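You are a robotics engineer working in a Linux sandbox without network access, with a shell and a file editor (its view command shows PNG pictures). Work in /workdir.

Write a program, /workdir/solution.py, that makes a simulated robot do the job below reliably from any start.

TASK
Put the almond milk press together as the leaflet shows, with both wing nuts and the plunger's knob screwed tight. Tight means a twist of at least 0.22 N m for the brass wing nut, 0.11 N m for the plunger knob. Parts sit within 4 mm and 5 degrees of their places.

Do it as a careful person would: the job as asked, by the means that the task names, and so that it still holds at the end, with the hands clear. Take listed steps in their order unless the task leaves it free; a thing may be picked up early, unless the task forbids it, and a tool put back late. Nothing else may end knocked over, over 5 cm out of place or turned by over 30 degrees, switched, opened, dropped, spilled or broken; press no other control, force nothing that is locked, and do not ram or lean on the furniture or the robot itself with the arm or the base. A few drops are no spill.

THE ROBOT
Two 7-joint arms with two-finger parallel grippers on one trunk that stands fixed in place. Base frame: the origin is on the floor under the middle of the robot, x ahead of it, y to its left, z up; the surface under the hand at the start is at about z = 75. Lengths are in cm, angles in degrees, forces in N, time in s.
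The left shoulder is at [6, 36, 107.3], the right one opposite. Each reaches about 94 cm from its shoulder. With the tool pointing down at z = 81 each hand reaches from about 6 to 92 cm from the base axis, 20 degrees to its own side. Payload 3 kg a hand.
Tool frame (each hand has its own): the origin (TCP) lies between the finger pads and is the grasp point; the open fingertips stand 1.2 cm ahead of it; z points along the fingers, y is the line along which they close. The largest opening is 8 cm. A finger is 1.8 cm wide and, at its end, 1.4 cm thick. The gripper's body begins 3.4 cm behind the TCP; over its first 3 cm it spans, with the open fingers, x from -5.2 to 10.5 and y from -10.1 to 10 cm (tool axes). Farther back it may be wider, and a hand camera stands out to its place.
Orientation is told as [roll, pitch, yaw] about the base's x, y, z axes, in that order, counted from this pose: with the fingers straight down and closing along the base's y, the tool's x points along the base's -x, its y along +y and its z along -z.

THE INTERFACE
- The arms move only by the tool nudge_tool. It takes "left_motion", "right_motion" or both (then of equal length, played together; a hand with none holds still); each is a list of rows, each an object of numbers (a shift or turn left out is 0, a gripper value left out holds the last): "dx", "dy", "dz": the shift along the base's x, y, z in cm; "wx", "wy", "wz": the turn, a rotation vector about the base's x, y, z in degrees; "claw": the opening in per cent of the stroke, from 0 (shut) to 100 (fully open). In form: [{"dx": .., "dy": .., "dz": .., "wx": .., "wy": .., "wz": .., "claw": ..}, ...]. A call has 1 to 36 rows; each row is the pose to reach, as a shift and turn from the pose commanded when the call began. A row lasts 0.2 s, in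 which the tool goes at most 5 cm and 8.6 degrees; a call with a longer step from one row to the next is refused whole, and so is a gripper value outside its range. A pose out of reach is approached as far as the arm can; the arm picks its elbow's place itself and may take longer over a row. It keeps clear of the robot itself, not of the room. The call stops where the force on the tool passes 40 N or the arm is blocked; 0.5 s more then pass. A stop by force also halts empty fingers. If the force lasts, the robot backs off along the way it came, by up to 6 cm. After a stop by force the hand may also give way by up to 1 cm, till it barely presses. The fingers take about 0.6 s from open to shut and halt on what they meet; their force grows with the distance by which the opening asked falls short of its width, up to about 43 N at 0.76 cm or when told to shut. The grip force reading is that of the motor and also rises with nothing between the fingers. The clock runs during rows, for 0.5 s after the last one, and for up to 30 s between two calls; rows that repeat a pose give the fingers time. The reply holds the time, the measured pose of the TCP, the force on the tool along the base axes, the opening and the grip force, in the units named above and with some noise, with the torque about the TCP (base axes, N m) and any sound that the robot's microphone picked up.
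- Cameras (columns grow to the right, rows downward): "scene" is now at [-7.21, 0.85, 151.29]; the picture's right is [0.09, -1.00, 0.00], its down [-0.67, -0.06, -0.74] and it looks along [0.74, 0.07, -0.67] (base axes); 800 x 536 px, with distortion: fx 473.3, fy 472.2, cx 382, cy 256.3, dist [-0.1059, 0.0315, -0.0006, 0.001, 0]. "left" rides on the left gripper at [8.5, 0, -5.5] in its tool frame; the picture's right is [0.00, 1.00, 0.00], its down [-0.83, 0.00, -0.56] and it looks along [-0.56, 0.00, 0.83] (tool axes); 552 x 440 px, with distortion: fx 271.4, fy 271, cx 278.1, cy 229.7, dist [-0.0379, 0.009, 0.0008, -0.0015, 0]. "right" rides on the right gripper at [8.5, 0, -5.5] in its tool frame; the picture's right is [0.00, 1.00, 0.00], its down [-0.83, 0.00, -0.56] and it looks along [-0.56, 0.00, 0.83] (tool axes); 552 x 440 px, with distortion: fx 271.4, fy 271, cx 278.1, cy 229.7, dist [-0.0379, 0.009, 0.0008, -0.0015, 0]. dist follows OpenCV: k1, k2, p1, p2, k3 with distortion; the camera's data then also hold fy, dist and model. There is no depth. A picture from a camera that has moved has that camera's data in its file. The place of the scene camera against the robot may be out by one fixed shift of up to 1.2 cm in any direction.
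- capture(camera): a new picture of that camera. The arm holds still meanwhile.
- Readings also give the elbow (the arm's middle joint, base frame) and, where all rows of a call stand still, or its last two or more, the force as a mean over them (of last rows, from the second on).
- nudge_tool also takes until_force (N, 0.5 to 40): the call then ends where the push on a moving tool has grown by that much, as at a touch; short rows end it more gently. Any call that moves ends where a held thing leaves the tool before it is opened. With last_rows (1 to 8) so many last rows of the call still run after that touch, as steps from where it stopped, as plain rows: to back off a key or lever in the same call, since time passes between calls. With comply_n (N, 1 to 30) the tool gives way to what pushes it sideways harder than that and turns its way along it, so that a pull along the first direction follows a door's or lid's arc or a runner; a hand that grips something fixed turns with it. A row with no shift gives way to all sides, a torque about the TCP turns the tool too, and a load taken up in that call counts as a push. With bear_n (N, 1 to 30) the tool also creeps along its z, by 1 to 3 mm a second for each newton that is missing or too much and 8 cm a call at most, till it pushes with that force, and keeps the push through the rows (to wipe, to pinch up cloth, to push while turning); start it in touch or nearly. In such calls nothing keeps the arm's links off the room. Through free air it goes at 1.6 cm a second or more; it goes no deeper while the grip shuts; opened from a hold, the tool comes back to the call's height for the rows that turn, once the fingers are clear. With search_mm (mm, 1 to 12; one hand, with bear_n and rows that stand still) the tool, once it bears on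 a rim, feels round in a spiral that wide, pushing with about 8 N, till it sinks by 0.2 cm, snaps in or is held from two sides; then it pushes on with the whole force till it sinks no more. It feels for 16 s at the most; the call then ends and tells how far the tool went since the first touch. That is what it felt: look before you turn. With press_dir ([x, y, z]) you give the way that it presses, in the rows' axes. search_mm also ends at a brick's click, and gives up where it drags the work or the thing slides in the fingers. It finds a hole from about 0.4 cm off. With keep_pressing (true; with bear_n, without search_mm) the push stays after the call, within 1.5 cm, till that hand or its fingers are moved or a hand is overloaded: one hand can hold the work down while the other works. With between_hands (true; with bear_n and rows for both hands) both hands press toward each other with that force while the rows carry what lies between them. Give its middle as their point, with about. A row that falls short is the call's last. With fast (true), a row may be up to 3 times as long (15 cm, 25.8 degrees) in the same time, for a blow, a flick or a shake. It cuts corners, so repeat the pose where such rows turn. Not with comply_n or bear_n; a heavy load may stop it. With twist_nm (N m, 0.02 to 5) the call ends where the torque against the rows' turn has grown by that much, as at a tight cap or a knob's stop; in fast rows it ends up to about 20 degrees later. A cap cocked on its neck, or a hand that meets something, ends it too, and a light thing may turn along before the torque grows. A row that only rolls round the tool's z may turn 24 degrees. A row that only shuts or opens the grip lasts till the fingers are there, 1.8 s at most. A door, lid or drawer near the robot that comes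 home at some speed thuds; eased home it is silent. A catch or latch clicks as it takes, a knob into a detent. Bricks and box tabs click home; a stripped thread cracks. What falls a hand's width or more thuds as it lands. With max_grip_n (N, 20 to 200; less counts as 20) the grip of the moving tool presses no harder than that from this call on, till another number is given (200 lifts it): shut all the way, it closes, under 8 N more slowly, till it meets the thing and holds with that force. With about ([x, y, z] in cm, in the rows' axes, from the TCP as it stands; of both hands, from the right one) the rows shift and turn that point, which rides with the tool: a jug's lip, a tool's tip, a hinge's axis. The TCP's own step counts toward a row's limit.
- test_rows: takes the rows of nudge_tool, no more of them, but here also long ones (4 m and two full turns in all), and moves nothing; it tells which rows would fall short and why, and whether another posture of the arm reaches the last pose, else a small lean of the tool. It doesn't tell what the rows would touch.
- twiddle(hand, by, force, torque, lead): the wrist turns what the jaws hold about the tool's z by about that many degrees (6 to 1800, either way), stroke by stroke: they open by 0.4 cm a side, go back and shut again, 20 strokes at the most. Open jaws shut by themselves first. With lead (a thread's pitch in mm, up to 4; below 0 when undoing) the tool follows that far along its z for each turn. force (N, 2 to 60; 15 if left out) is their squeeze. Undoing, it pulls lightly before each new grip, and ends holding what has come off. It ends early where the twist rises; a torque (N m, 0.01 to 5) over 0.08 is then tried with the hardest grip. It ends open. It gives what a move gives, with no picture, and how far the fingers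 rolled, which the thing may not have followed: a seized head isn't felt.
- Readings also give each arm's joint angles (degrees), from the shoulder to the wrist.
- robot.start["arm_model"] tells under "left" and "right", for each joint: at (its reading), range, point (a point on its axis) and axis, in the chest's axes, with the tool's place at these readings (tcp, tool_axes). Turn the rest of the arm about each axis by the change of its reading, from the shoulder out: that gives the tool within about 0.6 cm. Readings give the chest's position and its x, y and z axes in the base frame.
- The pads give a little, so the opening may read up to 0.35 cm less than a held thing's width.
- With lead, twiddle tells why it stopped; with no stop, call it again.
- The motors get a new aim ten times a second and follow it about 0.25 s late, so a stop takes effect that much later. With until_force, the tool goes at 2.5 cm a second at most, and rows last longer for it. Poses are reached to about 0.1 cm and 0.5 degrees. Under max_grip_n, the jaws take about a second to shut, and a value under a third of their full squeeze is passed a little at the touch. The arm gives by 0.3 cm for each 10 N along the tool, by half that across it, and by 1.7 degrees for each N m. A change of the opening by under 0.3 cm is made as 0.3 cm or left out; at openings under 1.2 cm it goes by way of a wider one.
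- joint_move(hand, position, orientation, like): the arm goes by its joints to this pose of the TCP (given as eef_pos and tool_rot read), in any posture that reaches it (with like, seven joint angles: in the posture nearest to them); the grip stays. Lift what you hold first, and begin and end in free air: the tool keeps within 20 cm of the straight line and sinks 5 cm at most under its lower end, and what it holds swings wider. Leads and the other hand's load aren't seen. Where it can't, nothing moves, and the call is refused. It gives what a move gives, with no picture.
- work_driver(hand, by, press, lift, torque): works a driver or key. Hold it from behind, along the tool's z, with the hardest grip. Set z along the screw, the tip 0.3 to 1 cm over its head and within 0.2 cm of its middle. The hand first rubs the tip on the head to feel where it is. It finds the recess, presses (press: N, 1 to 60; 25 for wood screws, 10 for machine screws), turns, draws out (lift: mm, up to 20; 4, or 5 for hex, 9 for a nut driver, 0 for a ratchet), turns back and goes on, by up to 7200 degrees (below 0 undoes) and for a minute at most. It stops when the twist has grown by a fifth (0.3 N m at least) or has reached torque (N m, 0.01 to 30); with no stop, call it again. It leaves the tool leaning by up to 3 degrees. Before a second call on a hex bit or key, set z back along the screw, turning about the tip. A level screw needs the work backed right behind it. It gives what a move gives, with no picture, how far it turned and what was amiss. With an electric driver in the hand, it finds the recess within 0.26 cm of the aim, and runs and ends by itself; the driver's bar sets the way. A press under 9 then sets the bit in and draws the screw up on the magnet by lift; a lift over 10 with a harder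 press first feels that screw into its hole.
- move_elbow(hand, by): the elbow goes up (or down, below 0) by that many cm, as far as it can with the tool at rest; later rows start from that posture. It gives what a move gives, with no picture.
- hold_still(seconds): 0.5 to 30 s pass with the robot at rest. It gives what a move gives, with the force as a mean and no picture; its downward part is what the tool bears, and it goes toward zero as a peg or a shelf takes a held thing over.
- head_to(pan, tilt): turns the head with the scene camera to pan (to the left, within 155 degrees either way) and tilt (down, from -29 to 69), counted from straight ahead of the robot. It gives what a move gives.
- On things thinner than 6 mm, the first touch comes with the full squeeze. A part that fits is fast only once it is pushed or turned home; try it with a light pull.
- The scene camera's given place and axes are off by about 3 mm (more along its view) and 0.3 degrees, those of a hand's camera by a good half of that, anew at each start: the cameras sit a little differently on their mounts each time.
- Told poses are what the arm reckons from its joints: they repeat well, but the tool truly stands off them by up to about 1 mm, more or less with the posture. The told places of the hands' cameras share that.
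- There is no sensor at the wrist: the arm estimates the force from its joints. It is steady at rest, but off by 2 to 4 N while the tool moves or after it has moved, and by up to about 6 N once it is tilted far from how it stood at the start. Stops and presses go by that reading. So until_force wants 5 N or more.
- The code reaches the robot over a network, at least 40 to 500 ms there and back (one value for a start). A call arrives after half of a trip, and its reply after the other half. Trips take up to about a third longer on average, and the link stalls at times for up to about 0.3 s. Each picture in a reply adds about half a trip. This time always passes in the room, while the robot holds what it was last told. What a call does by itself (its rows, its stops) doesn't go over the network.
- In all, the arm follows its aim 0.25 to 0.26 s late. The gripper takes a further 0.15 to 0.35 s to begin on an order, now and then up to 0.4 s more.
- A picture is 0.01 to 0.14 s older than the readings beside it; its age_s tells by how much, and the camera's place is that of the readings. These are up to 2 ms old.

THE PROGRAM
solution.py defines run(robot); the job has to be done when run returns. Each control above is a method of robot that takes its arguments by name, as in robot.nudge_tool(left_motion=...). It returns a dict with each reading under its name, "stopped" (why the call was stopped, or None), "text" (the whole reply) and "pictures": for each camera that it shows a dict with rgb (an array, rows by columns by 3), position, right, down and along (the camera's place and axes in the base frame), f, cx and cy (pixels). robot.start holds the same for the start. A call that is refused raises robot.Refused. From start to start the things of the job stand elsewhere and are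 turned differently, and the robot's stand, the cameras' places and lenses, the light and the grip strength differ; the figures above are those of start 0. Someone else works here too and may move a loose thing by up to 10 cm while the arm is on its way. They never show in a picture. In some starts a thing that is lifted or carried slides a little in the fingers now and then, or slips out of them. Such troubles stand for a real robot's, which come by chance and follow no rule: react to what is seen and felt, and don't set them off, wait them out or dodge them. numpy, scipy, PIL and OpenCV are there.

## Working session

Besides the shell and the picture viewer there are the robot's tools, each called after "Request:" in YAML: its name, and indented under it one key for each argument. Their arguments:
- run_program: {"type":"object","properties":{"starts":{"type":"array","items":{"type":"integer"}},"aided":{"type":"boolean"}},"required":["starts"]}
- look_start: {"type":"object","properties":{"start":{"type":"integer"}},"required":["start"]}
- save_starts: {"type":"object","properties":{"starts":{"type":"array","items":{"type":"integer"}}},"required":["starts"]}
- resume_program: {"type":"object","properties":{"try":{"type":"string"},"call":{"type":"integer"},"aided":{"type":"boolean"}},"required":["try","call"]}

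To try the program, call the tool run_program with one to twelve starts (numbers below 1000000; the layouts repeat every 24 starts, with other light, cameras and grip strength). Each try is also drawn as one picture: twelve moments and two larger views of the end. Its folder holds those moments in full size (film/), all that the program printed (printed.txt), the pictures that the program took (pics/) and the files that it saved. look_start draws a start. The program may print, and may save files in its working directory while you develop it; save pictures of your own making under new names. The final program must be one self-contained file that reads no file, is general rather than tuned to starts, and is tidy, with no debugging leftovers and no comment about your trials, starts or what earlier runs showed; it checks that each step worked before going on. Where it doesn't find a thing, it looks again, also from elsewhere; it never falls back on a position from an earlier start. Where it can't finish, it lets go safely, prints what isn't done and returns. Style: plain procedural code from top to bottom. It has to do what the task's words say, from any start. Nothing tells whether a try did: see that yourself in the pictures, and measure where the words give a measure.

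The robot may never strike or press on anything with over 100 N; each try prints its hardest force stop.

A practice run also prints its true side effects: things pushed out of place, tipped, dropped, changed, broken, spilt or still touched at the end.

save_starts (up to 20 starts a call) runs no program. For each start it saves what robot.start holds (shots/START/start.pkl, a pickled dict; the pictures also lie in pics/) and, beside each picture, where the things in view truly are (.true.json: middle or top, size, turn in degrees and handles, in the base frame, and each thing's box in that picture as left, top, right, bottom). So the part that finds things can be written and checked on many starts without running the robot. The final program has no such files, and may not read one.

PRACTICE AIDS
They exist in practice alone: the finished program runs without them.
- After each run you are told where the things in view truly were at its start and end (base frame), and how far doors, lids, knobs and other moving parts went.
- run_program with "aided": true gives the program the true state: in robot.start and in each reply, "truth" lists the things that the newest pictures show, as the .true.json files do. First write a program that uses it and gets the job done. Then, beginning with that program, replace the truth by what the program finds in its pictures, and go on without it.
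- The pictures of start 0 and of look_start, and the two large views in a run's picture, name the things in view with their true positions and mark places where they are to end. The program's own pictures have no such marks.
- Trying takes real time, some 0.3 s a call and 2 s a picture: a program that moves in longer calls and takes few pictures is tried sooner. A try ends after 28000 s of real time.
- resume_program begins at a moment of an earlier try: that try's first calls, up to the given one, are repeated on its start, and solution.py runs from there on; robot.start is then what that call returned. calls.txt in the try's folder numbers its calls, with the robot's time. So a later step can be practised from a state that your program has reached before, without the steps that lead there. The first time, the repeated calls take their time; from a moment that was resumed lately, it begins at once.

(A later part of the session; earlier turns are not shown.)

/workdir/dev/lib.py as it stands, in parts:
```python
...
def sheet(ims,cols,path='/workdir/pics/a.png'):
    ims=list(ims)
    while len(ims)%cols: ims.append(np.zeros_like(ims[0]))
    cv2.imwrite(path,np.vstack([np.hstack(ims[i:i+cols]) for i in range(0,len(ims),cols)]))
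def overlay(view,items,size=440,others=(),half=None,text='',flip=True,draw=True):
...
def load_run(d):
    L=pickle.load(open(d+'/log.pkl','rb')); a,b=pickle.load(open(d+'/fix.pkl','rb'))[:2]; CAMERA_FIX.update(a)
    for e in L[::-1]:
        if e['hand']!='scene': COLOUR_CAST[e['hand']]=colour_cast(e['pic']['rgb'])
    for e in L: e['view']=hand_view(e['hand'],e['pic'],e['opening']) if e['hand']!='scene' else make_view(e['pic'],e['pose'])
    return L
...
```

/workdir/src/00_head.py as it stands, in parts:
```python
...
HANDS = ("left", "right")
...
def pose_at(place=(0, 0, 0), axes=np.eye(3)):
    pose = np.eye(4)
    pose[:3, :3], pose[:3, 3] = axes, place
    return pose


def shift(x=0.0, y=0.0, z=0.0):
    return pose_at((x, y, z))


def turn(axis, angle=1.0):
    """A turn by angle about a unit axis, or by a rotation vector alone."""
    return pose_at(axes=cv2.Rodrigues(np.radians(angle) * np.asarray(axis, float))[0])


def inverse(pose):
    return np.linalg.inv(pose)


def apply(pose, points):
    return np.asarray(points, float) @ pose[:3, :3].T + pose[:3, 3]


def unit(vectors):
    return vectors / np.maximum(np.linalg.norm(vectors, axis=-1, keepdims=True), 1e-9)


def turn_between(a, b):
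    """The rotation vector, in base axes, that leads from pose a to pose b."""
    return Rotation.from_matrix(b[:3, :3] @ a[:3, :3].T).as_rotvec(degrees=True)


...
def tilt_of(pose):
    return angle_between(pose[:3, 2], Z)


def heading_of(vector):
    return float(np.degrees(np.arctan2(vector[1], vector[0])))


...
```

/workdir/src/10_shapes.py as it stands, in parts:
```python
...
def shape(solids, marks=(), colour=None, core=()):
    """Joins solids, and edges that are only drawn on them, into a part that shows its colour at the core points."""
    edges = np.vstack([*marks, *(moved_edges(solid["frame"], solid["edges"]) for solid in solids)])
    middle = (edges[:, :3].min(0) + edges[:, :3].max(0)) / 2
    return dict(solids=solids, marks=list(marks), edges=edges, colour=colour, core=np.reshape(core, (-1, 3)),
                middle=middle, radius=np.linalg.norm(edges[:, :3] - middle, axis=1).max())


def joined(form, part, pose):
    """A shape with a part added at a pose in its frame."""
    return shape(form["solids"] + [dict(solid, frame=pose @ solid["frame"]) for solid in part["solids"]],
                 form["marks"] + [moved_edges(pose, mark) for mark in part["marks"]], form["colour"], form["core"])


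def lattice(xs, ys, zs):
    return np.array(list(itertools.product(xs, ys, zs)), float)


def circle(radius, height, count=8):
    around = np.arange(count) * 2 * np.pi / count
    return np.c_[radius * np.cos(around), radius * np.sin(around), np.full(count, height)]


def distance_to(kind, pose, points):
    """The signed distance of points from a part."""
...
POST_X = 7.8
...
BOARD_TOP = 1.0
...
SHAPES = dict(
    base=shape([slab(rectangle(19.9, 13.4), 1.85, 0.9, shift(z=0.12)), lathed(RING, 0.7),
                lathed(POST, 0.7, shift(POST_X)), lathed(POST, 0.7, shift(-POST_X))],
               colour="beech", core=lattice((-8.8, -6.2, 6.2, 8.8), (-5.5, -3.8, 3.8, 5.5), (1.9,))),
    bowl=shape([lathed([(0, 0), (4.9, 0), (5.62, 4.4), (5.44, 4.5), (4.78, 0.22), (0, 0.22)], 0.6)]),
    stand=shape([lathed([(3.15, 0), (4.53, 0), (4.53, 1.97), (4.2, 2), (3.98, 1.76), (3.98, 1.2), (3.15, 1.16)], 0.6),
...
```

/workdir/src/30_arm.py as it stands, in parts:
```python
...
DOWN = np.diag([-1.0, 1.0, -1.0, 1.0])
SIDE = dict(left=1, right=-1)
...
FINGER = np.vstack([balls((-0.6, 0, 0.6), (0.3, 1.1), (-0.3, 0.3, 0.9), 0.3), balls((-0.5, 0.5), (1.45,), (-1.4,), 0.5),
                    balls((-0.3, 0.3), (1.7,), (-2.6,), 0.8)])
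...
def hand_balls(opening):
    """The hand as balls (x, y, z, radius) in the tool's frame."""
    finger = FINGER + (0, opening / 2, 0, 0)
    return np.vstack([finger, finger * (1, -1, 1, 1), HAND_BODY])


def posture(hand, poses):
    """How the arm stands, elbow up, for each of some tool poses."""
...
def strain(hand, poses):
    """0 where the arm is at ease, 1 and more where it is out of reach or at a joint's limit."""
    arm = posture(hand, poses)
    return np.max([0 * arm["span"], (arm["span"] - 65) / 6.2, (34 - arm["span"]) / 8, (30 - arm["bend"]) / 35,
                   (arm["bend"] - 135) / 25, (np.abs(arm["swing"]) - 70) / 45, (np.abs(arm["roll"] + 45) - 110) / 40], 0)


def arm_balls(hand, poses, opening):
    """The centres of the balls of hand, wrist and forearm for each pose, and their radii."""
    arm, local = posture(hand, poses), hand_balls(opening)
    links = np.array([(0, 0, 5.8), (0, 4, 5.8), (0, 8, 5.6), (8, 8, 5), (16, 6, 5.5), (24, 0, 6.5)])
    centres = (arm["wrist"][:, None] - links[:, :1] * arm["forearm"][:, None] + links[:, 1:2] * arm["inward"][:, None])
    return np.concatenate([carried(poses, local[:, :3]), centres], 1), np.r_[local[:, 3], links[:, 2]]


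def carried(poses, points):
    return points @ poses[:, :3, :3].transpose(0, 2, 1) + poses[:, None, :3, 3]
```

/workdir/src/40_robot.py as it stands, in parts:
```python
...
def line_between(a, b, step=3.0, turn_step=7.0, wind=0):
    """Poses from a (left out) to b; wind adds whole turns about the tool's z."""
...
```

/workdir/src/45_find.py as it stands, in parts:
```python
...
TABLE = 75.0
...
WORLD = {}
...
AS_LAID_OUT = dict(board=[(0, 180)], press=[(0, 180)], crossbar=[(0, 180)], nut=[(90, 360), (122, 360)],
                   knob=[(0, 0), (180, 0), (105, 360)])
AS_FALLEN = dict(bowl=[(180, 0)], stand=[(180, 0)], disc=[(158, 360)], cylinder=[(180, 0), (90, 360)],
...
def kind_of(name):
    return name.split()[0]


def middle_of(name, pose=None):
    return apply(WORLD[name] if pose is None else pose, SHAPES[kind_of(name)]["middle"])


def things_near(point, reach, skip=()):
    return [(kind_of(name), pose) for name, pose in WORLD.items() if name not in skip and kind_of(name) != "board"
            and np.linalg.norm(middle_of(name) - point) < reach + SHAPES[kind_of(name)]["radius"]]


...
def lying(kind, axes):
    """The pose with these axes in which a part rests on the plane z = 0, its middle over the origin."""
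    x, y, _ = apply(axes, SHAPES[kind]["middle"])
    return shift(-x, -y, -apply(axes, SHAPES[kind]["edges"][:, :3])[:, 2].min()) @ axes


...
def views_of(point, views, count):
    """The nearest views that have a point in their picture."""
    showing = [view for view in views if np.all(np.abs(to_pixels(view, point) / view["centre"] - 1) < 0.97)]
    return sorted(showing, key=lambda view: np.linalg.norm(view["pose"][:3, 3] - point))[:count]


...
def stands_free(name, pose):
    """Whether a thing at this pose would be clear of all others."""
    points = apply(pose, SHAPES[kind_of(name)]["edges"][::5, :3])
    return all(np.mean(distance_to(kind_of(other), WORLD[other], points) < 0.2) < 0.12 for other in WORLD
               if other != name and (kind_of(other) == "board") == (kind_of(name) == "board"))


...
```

```bash
cd /workdir && sed -i 's/(180, 0), (105, 360)\]/(180, 0), (99, 360)]/' src/45_find.py && cat > src/50_plan.py <<'E'


# ---------------------------------------------------------------- planning grasps and routes

SWEEP = (0, 1.2, 3, 5.5, 9, 13, 17)
PEEK = 4.0
DETOUR = 5.0


def gaps_to_world(centres, radii, skip=()):
    """How far each ball is from the table, its ends, the row of things beside the leaflet and all known things."""
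    radii = np.broadcast_to(radii, centres.shape[:-1])
    back, side, up = np.moveaxis(apply(inverse(WORLD["leaflet"]), centres), -1, 0)
    gaps = np.min([up, 70 - np.abs(side), np.maximum(3.5 - back, up - 13), 13 - back], 0) - radii
    for name, pose in WORLD.items():
        form = SHAPES[kind_of(name)]
        local = np.abs(apply(inverse(pose), centres) - form["middle"])
        near = (local - form["reach"]).max(-1) - radii < np.minimum(gaps, 3)
        if name not in skip and near.any():
            gaps[near] = np.minimum(gaps[near], distance_to(kind_of(name), pose, centres[near]) - radii[near])
    return gaps


def pose_costs(hand, poses, opening, rise, skip=()):
    """The cost of coming down to each tool pose from rise above it; infinite where it can't be done."""
    local = hand_balls(opening)
    costs, room = np.full(len(poses), np.inf), np.full(len(poses), 3.0)
    able = np.flatnonzero((poses[:, 2, :3] @ local[:, :3].T + poses[:, 2, 3:] - local[:, 3]).min(1) > TABLE + 0.05)
    effort = np.maximum(strain(hand, poses[able]), strain(hand, shift(z=rise) @ poses[able]))
    slant = np.degrees(np.arccos(np.clip(-poses[able, 2, 2], -1, 1)))
    able, ease = able[effort < 1], (2 * effort ** 2 + (np.minimum(slant, 45) / 35) ** 2)[effort < 1]
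    for height in SWEEP:
        gaps = gaps_to_world(*arm_balls(hand, shift(z=height) @ poses[able], opening), skip)
        room[able] = np.minimum(room[able], gaps[:, 2 * len(FINGER):].min(1))
        clear = (gaps[:, :2 * len(FINGER)].min(1) > 0.05) & (room[able] > 0.3)
        able, ease = able[clear], ease[clear]
    costs[able] = ease + 0.25 * (3 - room[able]) ** 2
    return costs


def grasps(point, closing, pointing, leans, cost=0.0, on_pad=(0, 0.35)):
    """Tool poses in a part's frame, leaning about the closing line, that have point at on_pad (x, z of the tool)."""
    found = []
    for side, lean in itertools.product((1, -1), leans):
        across, ahead = side * unit(np.array(closing, float)), unit(np.array(pointing, float))
        pose = pose_at(point, np.array([np.cross(across, ahead), across, ahead]).T) @ turn(Y, lean)
        found.append((pose @ shift(-on_pad[0], 0, -on_pad[1]), cost))
    return found


LEANS = (0, -12, 12, -24, 24, -36, 36)
WIDE_LEANS = LEANS + (-48, 48, -60, 60, -75, 75, -90, 90)
ANY_LEAN = range(-180, 180, 6)
GRASPS = dict(
    bowl=grasps((5.41, 0, 3.8), (1, 0, -0.144), (-0.144, 0, -1), LEANS),
    stand=grasps((0, 0, 1.15), Y, -Z, LEANS[:3]) + grasps((0, 0, 1.55), Y, -Z, LEANS[:5], 1),
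    disc=grasps((0, 0, 1.3), Y, -Z, LEANS[:1]) + grasps((0, 0, 1.5), Y, -Z, LEANS[1:]),
    cylinder=grasps((3.76, 0, 6.65), X, -Z, LEANS),
    plunger=grasps((0, 0, 14.3), Y, -Z, WIDE_LEANS) + grasps((0, 0, 9), Y, -Z, WIDE_LEANS[7:], 1, (0, 0.7)),
    sleeve=grasps((0, 0, 11.95), Y, -Z, WIDE_LEANS) + grasps((0, 0, 11.5), Y, -Z, WIDE_LEANS[7:], 1, (0, 0.75)),
    crossbar=grasps((3.7, 0, 1.1), Y, -Z, LEANS[:1]) + grasps((3.7, 0, 1.3), Y, -Z, LEANS[1:]),
    nut=[grasp for cost, on_pad in ((0, (0, 0.6)), (0.8, (0, 0.88)), (1.2, (0.4, 0.8)), (1.2, (-0.4, 0.8)))
         for grasp in grasps((0, 0, 1.6), X, -Z, ANY_LEAN, cost, on_pad)]
    + grasps((0, 0, 0.95), Z, Y, LEANS, 2, (0, 0.9)),
    knob=grasps((0, 0, 2.55), X, -Z, ANY_LEAN) + grasps((0, 0, 2.35), X, -Z, ANY_LEAN, 1, (0, 0.75)),
)
OPENING = dict(bowl=2.4, stand=2.0, disc=3.0, cylinder=2.4, plunger=3.0, sleeve=3.6, crossbar=5.4, nut=5.0, knob=5.8)

# How far above its seat each part is held to line it up, and how far above it it is let go.
RISE = dict(bowl=1.0, stand=4.6, disc=1.6, cylinder=1.4, plunger=8.0, sleeve=16.3, crossbar=6.4, nut=1.2, knob=1.0)
EARLY = dict(sleeve=0.8)
ANY_TURN = np.array([turn(Z, angle) for angle in range(0, 360, 15)])
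HALF_TURN = ANY_TURN[::12]


def look_alikes(kind):
    """The turns that leave a part looking the same."""
    if kind == "sleeve":
        return np.r_[ANY_TURN, shift(z=12.8) @ turn(X, 180) @ ANY_TURN]
    return HALF_TURN if kind in ("stand", "crossbar", "nut") else ANY_TURN


def levelled(kind, pose):
    """For a part on its side, the pose turned about its axis so that its x lies level."""
    if not 40 < tilt_of(pose) < 160 or kind in ("stand", "crossbar"):
        return pose
    across = unit(np.cross(Z, pose[:3, 2]))
    return pose_at(pose[:3, 3], np.array([across, np.cross(pose[:3, 2], across), pose[:3, 2]]).T)


def best_tool_poses(hand, name, pose, turns, grips, rise, near=None):
    """For each grip (a tool pose in the part's frame), its best place on the part at pose, and the cost.

    Any of the turns may be given to the part; with near, poses far from that tool pose cost more.
    """
    before, WORLD[name] = WORLD[name], pose
    tools = pose @ turns @ grips[:, None]
    costs = pose_costs(hand, tools.reshape(-1, 4, 4), OPENING[kind_of(name)], rise).reshape(tools.shape[:2])
    WORLD[name] = before
    if near is not None:
        costs += 0.35 * np.linalg.norm(tools[..., :3, :3] - near[:3, :3], axis=(-2, -1))
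    best = np.arange(len(grips)), costs.argmin(1)
    return tools[best], costs[best]


def seat_goal(name, seat):
    """The part's place on the press as a goal: its pose, the turns it may have, and what is left to do from there."""
    kind = kind_of(name)
    return dict(pose=WORLD["press"] @ seat @ shift(z=EARLY.get(kind, 0)), rise=RISE[kind], onward=0.0, final=True,
                turns=HALF_TURN if kind == "crossbar" else ANY_TURN)


def goal_costs(hand, name, goal, grips):
    return best_tool_poses(hand, name, goal["pose"], goal["turns"], grips, goal["rise"])[1] + goal["onward"]


def grasp_table(kind):
    return (np.array(column) for column in zip(*GRASPS[kind]))


def free_spots(name):
    """A few clear places on each board, those nearest to the robot first."""
    spots, radius = [], min(SHAPES[kind_of(name)]["reach"][:2].max(), 6)
    for board in [other for other in WORLD if kind_of(other) == "board"]:
        places = apply(WORLD[board], lattice((-8, 0, 8), (-8, 0, 8), (BOARD_TOP,)))
        places = places[gaps_to_world(places + 3.5 * Z, 0.0, [name]) > 2.4]
        clear = [place for place in places if all(np.min(distance_to(kind, pose, place + np.outer((0.5, 2), Z))) > radius + 2
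                                                  for kind, pose in things_near(place, 12, [name]))]
        spots += sorted(clear, key=lambda place: np.hypot(place[0] - 50, place[1]))[:2]
    return spots


def stopovers(name, seat):
    """Goals on the boards where a part can be set down, to be taken again by a grip that suits its seat."""
    kind, goals = kind_of(name), []
    grips, extra = grasp_table(kind)
    ways = dict(nut=[(90, 360)], knob=[(0, 0), (99, 360)], crossbar=[(0, 180)]).get(kind, [(0, 0)])
    seated = {hand: goal_costs(hand, name, seat_goal(name, seat), grips) + extra for hand in HANDS}
    for spot, (tilt, period) in itertools.product(free_spots(name), ways):
        for heading in range(0, max(period, 1), 30):
            pose = pose_at(spot) @ lying(kind, turn(Z, heading) @ turn(X, tilt))
            goal = dict(pose=pose, turns=look_alikes(kind), rise=PEEK, onward=DETOUR, final=False)
            if stands_free(name, pose):
                useful = {hand: np.isfinite(seated[hand]) for hand in HANDS}
                onward = np.concatenate([goal_costs(hand, name, goal, grips[useful[hand]]) + seated[hand][useful[hand]]
                                         for hand in HANDS])
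                goals.append(dict(goal, onward=onward.min(initial=np.inf)))
    return [goal for goal in goals if np.isfinite(goal["onward"])]


def best_pick(name, goals, near):
    """The cost, hand and tool pose of the best way to take a part to one of some goals."""
    kind, choices = kind_of(name), [(np.inf, None, None)]
    grips, extra = grasp_table(kind)
    for hand in HANDS:
        tools, costs = best_tool_poses(hand, name, levelled(kind, WORLD[name]), look_alikes(kind), grips, PEEK, near.get(hand))
        able = np.isfinite(costs)
        if able.any():
            costs = (costs + extra)[able] + np.min([goal_costs(hand, name, goal, grips[able]) for goal in goals], 0)
            choices.append((costs.min() + 0.6 * (hand not in near), hand, tools[able][costs.argmin()]))
    return min(choices, key=lambda choice: choice[0])


def within_reach(hand, poses):
    """The poses, drawn toward the shoulder as far as the arm needs."""
    poses = np.array(poses)
    for _ in range(3):
        arm = posture(hand, poses)
        back = unit(((6, 36 * SIDE[hand], 0) - arm["wrist"]) * (1, 1, 0))
        poses[:, :3, 3] += back * np.maximum(arm["span"] - 71.3, 0)[:, None]
    return poses


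def outline_points(kind):
    edges = SHAPES[kind]["edges"]
    return edges[np.linspace(0, len(edges) - 1, 120).astype(int), :3]


def at_height(pose, height):
    return shift(z=height - pose[2, 3]) @ pose


def route(hand, start, goal, opening, load=None):
    """A path up from start and across to above goal, and one down to it, with as much room as can be had.

    load is the name of a held part and its pose in the tool's frame.
    """
    cargo = apply(load[1], outline_points(kind_of(load[0]))) if load else np.zeros((0, 3))
    skip = [load[0]] if load else []
    points = np.vstack([hand_balls(opening)[:, :3], cargo])
    hang = max(pose[2, 3] - apply(pose, points)[:, 2].min() for pose in (start, goal))
    floor = max(start[2, 3], goal[2, 3])
    heights = sorted({max(floor, TABLE + height + hang) for height in (0, 10, 16, 22, 26, 31)})
    if np.linalg.norm(goal[:2, 3] - start[:2, 3]) > 12:
        heights = [height for height in heights if height - hang > TABLE + 20] + heights[::-1]
    best = (-np.inf, None, None)
    for back, height, wind in itertools.product((0, 12, 24), heights, (0, 1, -1)):
        corners = [start, at_height(start, height), at_height(goal, height), goal]
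        if back:
            corners[2:2] = [shift(-back) @ corners[1], shift(-back) @ corners[2]]
        legs = [line_between(a, b, 3.8, 7.5, wind * (index == len(corners) // 2 - 1))
                for index, (a, b) in enumerate(zip(corners, corners[1:]))]
        path = within_reach(hand, [start] + sum(legs, []))
        if np.abs(np.diff(posture(hand, path)["roll"])).max() > 90:
            continue
        room = gaps_to_world(*arm_balls(hand, path, opening), skip).min(1)
        if load:
            room = np.minimum(room, gaps_to_world(carried(path, cargo), 0.0, skip).min(1))
        # Straight above its ends the path needs no more room than was asked of the ends themselves.
        aside = np.min([np.linalg.norm(path[:, :2, 3] - end[:2, 3], axis=1)
                        + [np.linalg.norm(turn_between(end, pose)) / 8 for pose in path] for end in (start, goal)], 0)
        spare = np.min(room - np.minimum(aside - 0.5, 2.5)) - 3 * max(0, strain(hand, path).max() - 1.1)
        if spare > best[0]:
            best = (spare, list(path[1:-len(legs[-1])]), list(path[-len(legs[-1]):]))
        if spare >= 0:
            break
    return best
E
python3 - <<'E'
p='/workdir/src/10_shapes.py'; s=open(p).read()
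s=s.replace('''                middle=middle, radius=np.linalg.norm(edges[:, :3] - middle, axis=1).max())''','''                middle=middle, reach=edges[:, :3].max(0) - middle, radius=np.linalg.norm(edges[:, :3] - middle, axis=1).max())''')
open(p,'w').write(s)
E
cat > dev/t8.py <<'E'
from lib import *
SEAT=dict(bowl=2.2,stand=2.6,disc=3.8,cylinder=4,plunger=4,sleeve=2.2,crossbar=15,nut=17.35,knob=20.4)
for s in sys.argv[1:]:
    WORLD.clear(); WORLD.update(pickle.load(open('/tmp/world_%s.pkl'%s,'rb'))); SHAPES['press']=SHAPES['base']; out=[]
    for name in ('bowl','stand','disc','cylinder','plunger','sleeve 1','sleeve 2','crossbar','nut 1','nut 2','knob'):
        k=kind_of(name); x=0; t0=time.time()
        if k in('sleeve','nut'):
            left=WORLD[name][1,3]>WORLD[k+' 2'][1,3] if name[-1]=='1' else not left
            x=POST_X*np.sign(WORLD['press'][1,0])*(1 if left else -1)
        seat=shift(x,0,SEAT[k]); goals=[seat_goal(name,seat)]
        c,h,t=best_pick(name,goals,{}); tag=''
        if c>DETOUR+4:
            c2,h,t=best_pick(name,goals+stopovers(name,seat),{}); tag=' via %.1f'%c2
        out.append('%s %s %.1f%s%s%s'%(name[:3],(h or '-')[0],c,tag,' sl%.0f'%(180-tilt_of(t)) if h and tilt_of(t)<165 else '',' (%.0fs)'%(time.time()-t0) if time.time()-t0>3 else ''))
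        SHAPES['press']=joined(SHAPES['press'],SHAPES[k],seat); del WORLD[name]
    P=WORLD['press']
    st=[min(strain(h,np.array([pose_at(apply(P,p))@turn(Z,a)@DOWN for a in range(0,360,30)])).min() for h in HANDS) for p in((POST_X,0,23),(-POST_X,0,23),(0,0,27))]
    print(s,'; '.join(out),'| screw',np.round(st,2),flush=True)
E
cd dev; export OMP_NUM_THREADS=1; (python3 t8.py 0 2 3 4 7 8 > /tmp/a.txt 2>&1 & python3 t8.py 11 14 16 17 18 21 > /tmp/b.txt 2>&1; wait); cat /tmp/a.txt /tmp/b.txt
```

```text
0 bow l 0.7; sta l 2.1; dis r 2.8; cyl r 1.9; plu l 1.8; sle l 1.9; sle r 2.0; cro l 1.8 sl15; nut - inf via inf (9s); nut - inf via inf (9s); kno r 1.3 sl18 | screw [0.02 0.61 0.6 ]
2 bow l 0.7; sta l 1.8; dis l 0.8; cyl r 0.9; plu r 3.0 sl27; sle r 1.6; sle l 1.6; cro l 1.3; nut r 2.5; nut l 2.6; kno r 0.7 | screw [0.   0.   0.07]
3 bow l 0.7; sta r 1.7; dis r 0.8; cyl r 0.8; plu r 1.6; sle r 1.6; sle l 1.6; cro l 1.3; nut r 2.4; nut - inf via inf (12s); kno r 0.6 | screw [0. 0. 0.]
4 bow l 0.7; sta l 1.8; dis r 0.9; cyl r 1.9 sl15; plu r 1.8; sle r 1.9; sle l 1.6; cro l 2.1; nut - inf via inf (11s); nut r 2.7; kno r 0.7 | screw [0.   0.17 0.3 ]
7 bow l 2.4; sta r 1.8; dis r 0.8; cyl r 1.4; plu r 1.6; sle l 2.7 sl24; sle r 1.6; cro l 5.2 sl24; nut l 3.1 sl24; nut r inf via 14.8 sl40 (9s); kno r 0.6 | screw [0.31 0.   0.04]
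8 bow l 0.7; sta l 2.0; dis l 1.1; cyl r 0.9; plu r 2.6; sle l 1.8; sle r 2.0; cro l 1.9; nut l 2.8 sl15; nut - inf via inf (9s); kno r inf via 13.0 sl23 (10s) | screw [0.   0.61 0.55]
11 bow r 0.8; sta r 1.7; dis r 2.1; cyl r 0.9; plu r 2.9 sl26; sle l 2.0; sle r 1.6; cro l 2.6; nut l inf via 9.5 (12s); nut r 2.6; kno r 0.7 | screw [0. 0. 0.]
14 bow l 0.7; sta r 1.7; dis l 1.2; cyl r 0.9; plu r 2.2; sle l 1.6; sle r 1.6; cro l 2.3; nut l 2.6; nut r 2.4; kno r 0.7 | screw [0. 0. 0.]
16 bow l 2.5 sl15; sta r 1.7; dis r 0.8; cyl r 2.2; plu r 1.6; sle r 1.6; sle l 2.7 sl24; cro - inf via inf; nut r 2.7; nut r 4.6; kno r 0.7 | screw [0.33 0.   0.1 ]
17 bow l 0.7; sta r 1.7; dis r 0.9; cyl r 0.9; plu r 1.6; sle r 1.6; sle l 1.6; cro l 1.3; nut r 2.4; nut l 2.5; kno l 0.6 | screw [0. 0. 0.]
18 bow l 0.7; sta l 3.5; dis r 3.5; cyl r 2.4 sl24; plu r 2.7 sl24; sle r 2.4; sle l 2.1; cro l 2.7; nut l inf via 9.7 (8s); nut r 3.3; kno r 3.7 sl16 | screw [0.74 0.92 1.34]
21 bow l 1.0; sta r 1.7; dis r 2.8; cyl r 2.5; plu r 1.9; sle r 1.6; sle l 2.5; cro l 3.6; nut r 2.7; nut - inf via inf (9s); kno r 0.7 | screw [0.63 0.   0.24]
```

```bash
cd /workdir && python3 - <<'E'
p='/workdir/src/50_plan.py'; s=open(p).read()
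s=s.replace('''ANY_LEAN, cost, on_pad)]
    + grasps((0, 0, 0.95), Z, Y, LEANS, 2, (0, 0.9)),
''','''ANY_LEAN, cost, on_pad)],
''')
s=s.replace('''    crossbar=grasps((3.7, 0, 1.1), Y, -Z, LEANS[:1]) + grasps((3.7, 0, 1.3), Y, -Z, LEANS[1:]),
''','''    crossbar=grasps((3.7, 0, 1.1), Y, -Z, LEANS[:1]) + grasps((3.7, 0, 1.3), Y, -Z, LEANS[1:])
    + grasps((5.8, 0, 1.3), Y, -Z, LEANS, 1),
''')
s=s.replace('''OPENING = dict(''','''
# Pinches about the middle of a lying nut, in level axes. They only serve to move it to a better place.
PINCHES = [grasp for closing in circle(1, 0, 12)[1:6]
           for cost, on_pad in ((2, (0, 0.6)), (2.5, (0.45, 0.8)), (2.5, (-0.45, 0.8)), (3.5, (0, 1.0)), (4.5, (0, 1.35)))
           for grasp in grasps((0, 0, 0), closing, -Z, (0, -14, 14, -28, 28, -42, 42), cost, on_pad)]
OPENING = dict(''')
s=s.replace('''def grasp_table(kind):
    return (np.array(column) for column in zip(*GRASPS[kind]))
''','''def grasp_table(options):
    return (np.array(column) for column in zip(*options))
''')
s=s.replace("grips, extra = grasp_table(kind)\n    ways","grips, extra = grasp_table(GRASPS[kind])\n    ways")
s=s.replace('''            pose = pose_at(spot) @ lying(kind, turn(Z, heading) @ turn(X, tilt))
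            goal = dict(pose=pose, turns=look_alikes(kind), rise=PEEK, onward=DETOUR, final=False)
''','''            pose = pose_at(spot) @ lying(kind, turn(Z, heading) @ turn(X, tilt))
            goal = dict(pose=pose, turns=look_alikes(kind), rise=PEEK, onward=DETOUR, final=False)
''')
s=s.replace("goals.append(dict(goal, onward=onward.min(initial=np.inf)))","goals.append(dict(goal, pose=shift(z=0.25) @ pose, onward=onward.min(initial=np.inf)))")
a=s.index('def best_pick'); b=s.index('def within_reach')
s=s[:a]+'''def best_pick(name, goals, near):
    """The cost, hand and tool pose of the best way to take a part to one of some goals, and the goals it serves."""
    kind, choices = kind_of(name), [(np.inf, None, None, goals)]
    pose, aside = levelled(kind, WORLD[name]), [goal for goal in goals if not goal["final"]]
    ways = [(GRASPS[kind], look_alikes(kind), goals)]
    if kind == "nut" and aside:
        level = inverse(pose) @ pose_at(middle_of(name, pose)) @ turn(Z, heading_of(pose[:3, 0]))
        ways.append(([(level @ grip, cost) for grip, cost in PINCHES], ANY_TURN[:1], aside))
    for hand, (options, turns, served) in itertools.product(HANDS, ways):
        grips, extra = grasp_table(options)
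        tools, costs = best_tool_poses(hand, name, pose, turns, grips, PEEK, near.get(hand))
        able = np.argsort(costs + extra)[:min(60, np.isfinite(costs).sum())]
        if len(able):
            costs = (costs + extra)[able] + np.min([goal_costs(hand, name, goal, grips[able]) for goal in served], 0)
            choices.append((costs.min() + 0.6 * (hand not in near), hand, tools[able][costs.argmin()], served))
    return min(choices, key=lambda choice: choice[0])


'''+s[b:]
open(p,'w').write(s)
E
sed -i 's/c,h,t=best/c,h,t,_=best/; s/c2,h,t=best_pick(name,goals+stopovers(name,seat),{}); tag=. via %.1f.%c2/st=stopovers(name,seat); c2,h,t,sv=best_pick(name,goals+st,{}); tag=" via(%d,%s) %.1f"%(len(st),sv[0]["final"],c2)/' dev/t8.py
cd dev; export OMP_NUM_THREADS=1; (python3 t8.py 0 3 4 7 8 > /tmp/a.txt 2>&1 & python3 t8.py 11 16 18 21 > /tmp/b.txt 2>&1; wait); cat /tmp/a.txt /tmp/b.txt | sed 's/bow.*cro/cro/'
```

```text
0 cro l 1.8 sl15; nut - inf via(47,True) inf (10s); nut l inf via(46,False) 10.9 (9s); kno r 1.3 sl18 | screw [0.02 0.61 0.6 ]
3 cro l 1.3; nut r 2.4; nut - inf via(48,True) inf (11s); kno r 0.6 | screw [0. 0. 0.]
4 cro l 2.1; nut r inf via(48,False) 9.6 (14s); nut r 2.7; kno r 0.7 | screw [0.   0.17 0.3 ]
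7 cro l 5.2 sl24; nut l 3.1 sl24; nut r inf via(48,False) 14.0 sl28 (9s); kno r 0.6 | screw [0.31 0.   0.04]
8 cro l 1.9; nut l 2.8 sl15; nut r inf via(47,False) 16.4 sl42 (9s); kno r inf via(51,True) 12.8 sl23 (11s) | screw [0.   0.61 0.55]
11 cro l 2.6; nut l inf via(47,False) 9.5 (13s); nut r 2.6; kno r 0.7 | screw [0. 0. 0.]
16 cro - inf via(24,True) inf; nut r 2.7; nut r 4.6; kno r 0.7 | screw [0.33 0.   0.1 ]
18 cro l 2.7; nut l inf via(47,False) 9.7 (8s); nut r 3.3; kno r 3.7 sl16 | screw [0.74 0.92 1.34]
21 cro l 3.6; nut r 2.7; nut l inf via(47,False) 9.6 (10s); kno r 0.7 | screw [0.63 0.   0.24]
```

```bash
cd /workdir/dev && cat > t7.py <<'E'
from lib import *
ims=[]; SHAPES['press']=SHAPES['base']
for s,n in ((0,'nut 1'),(0,'nut 2'),(3,'nut 2'),(4,'nut 1'),(8,'nut 2'),(21,'nut 2'),(16,'crossbar'),(18,'knob')):
    WORLD.clear(); WORLD.update(pickle.load(open('/tmp/world_%s.pkl'%s,'rb')))
    L=load_run('../runs/016_start%d'%s); V=[e['view'] for e in L]
    v=views_of(middle_of(n),V,1)[0]; ims.append(overlay(v,[(kind_of(n),WORLD[n])],330,half=70 if n!='crossbar' else 130,text='%d %s'%(s,n),draw=False))
    print(s,n,middle_of(n),round(tilt_of(WORLD[n])),WORLD[n][:3,0])
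sheet(ims,4)
E
python3 t7.py
```

```text
0 nut 1 [85.04   0.853 75.705] 93 [-0.813  0.577  0.071]
0 nut 2 [81.716 49.405 75.818] 82 [ 0.142  0.986 -0.091]
3 nut 2 [59.164  8.418 75.721] 121 [0.965 0.26  0.035]
4 nut 1 [51.787 19.558 75.726] 88 [-0.465  0.885 -0.021]
8 nut 2 [ 90.4   -11.339  75.744] 91 [ 0.829  0.557 -0.048]
21 nut 2 [69.962 36.922 75.73 ] 97 [-0.123 -0.992 -0.03 ]
16 crossbar [65.731 30.479 75.757] 1 [ 1.    -0.016 -0.004]
18 knob [ 61.428 -27.223  76.954] 88 [-0.112 -0.993  0.033]
```

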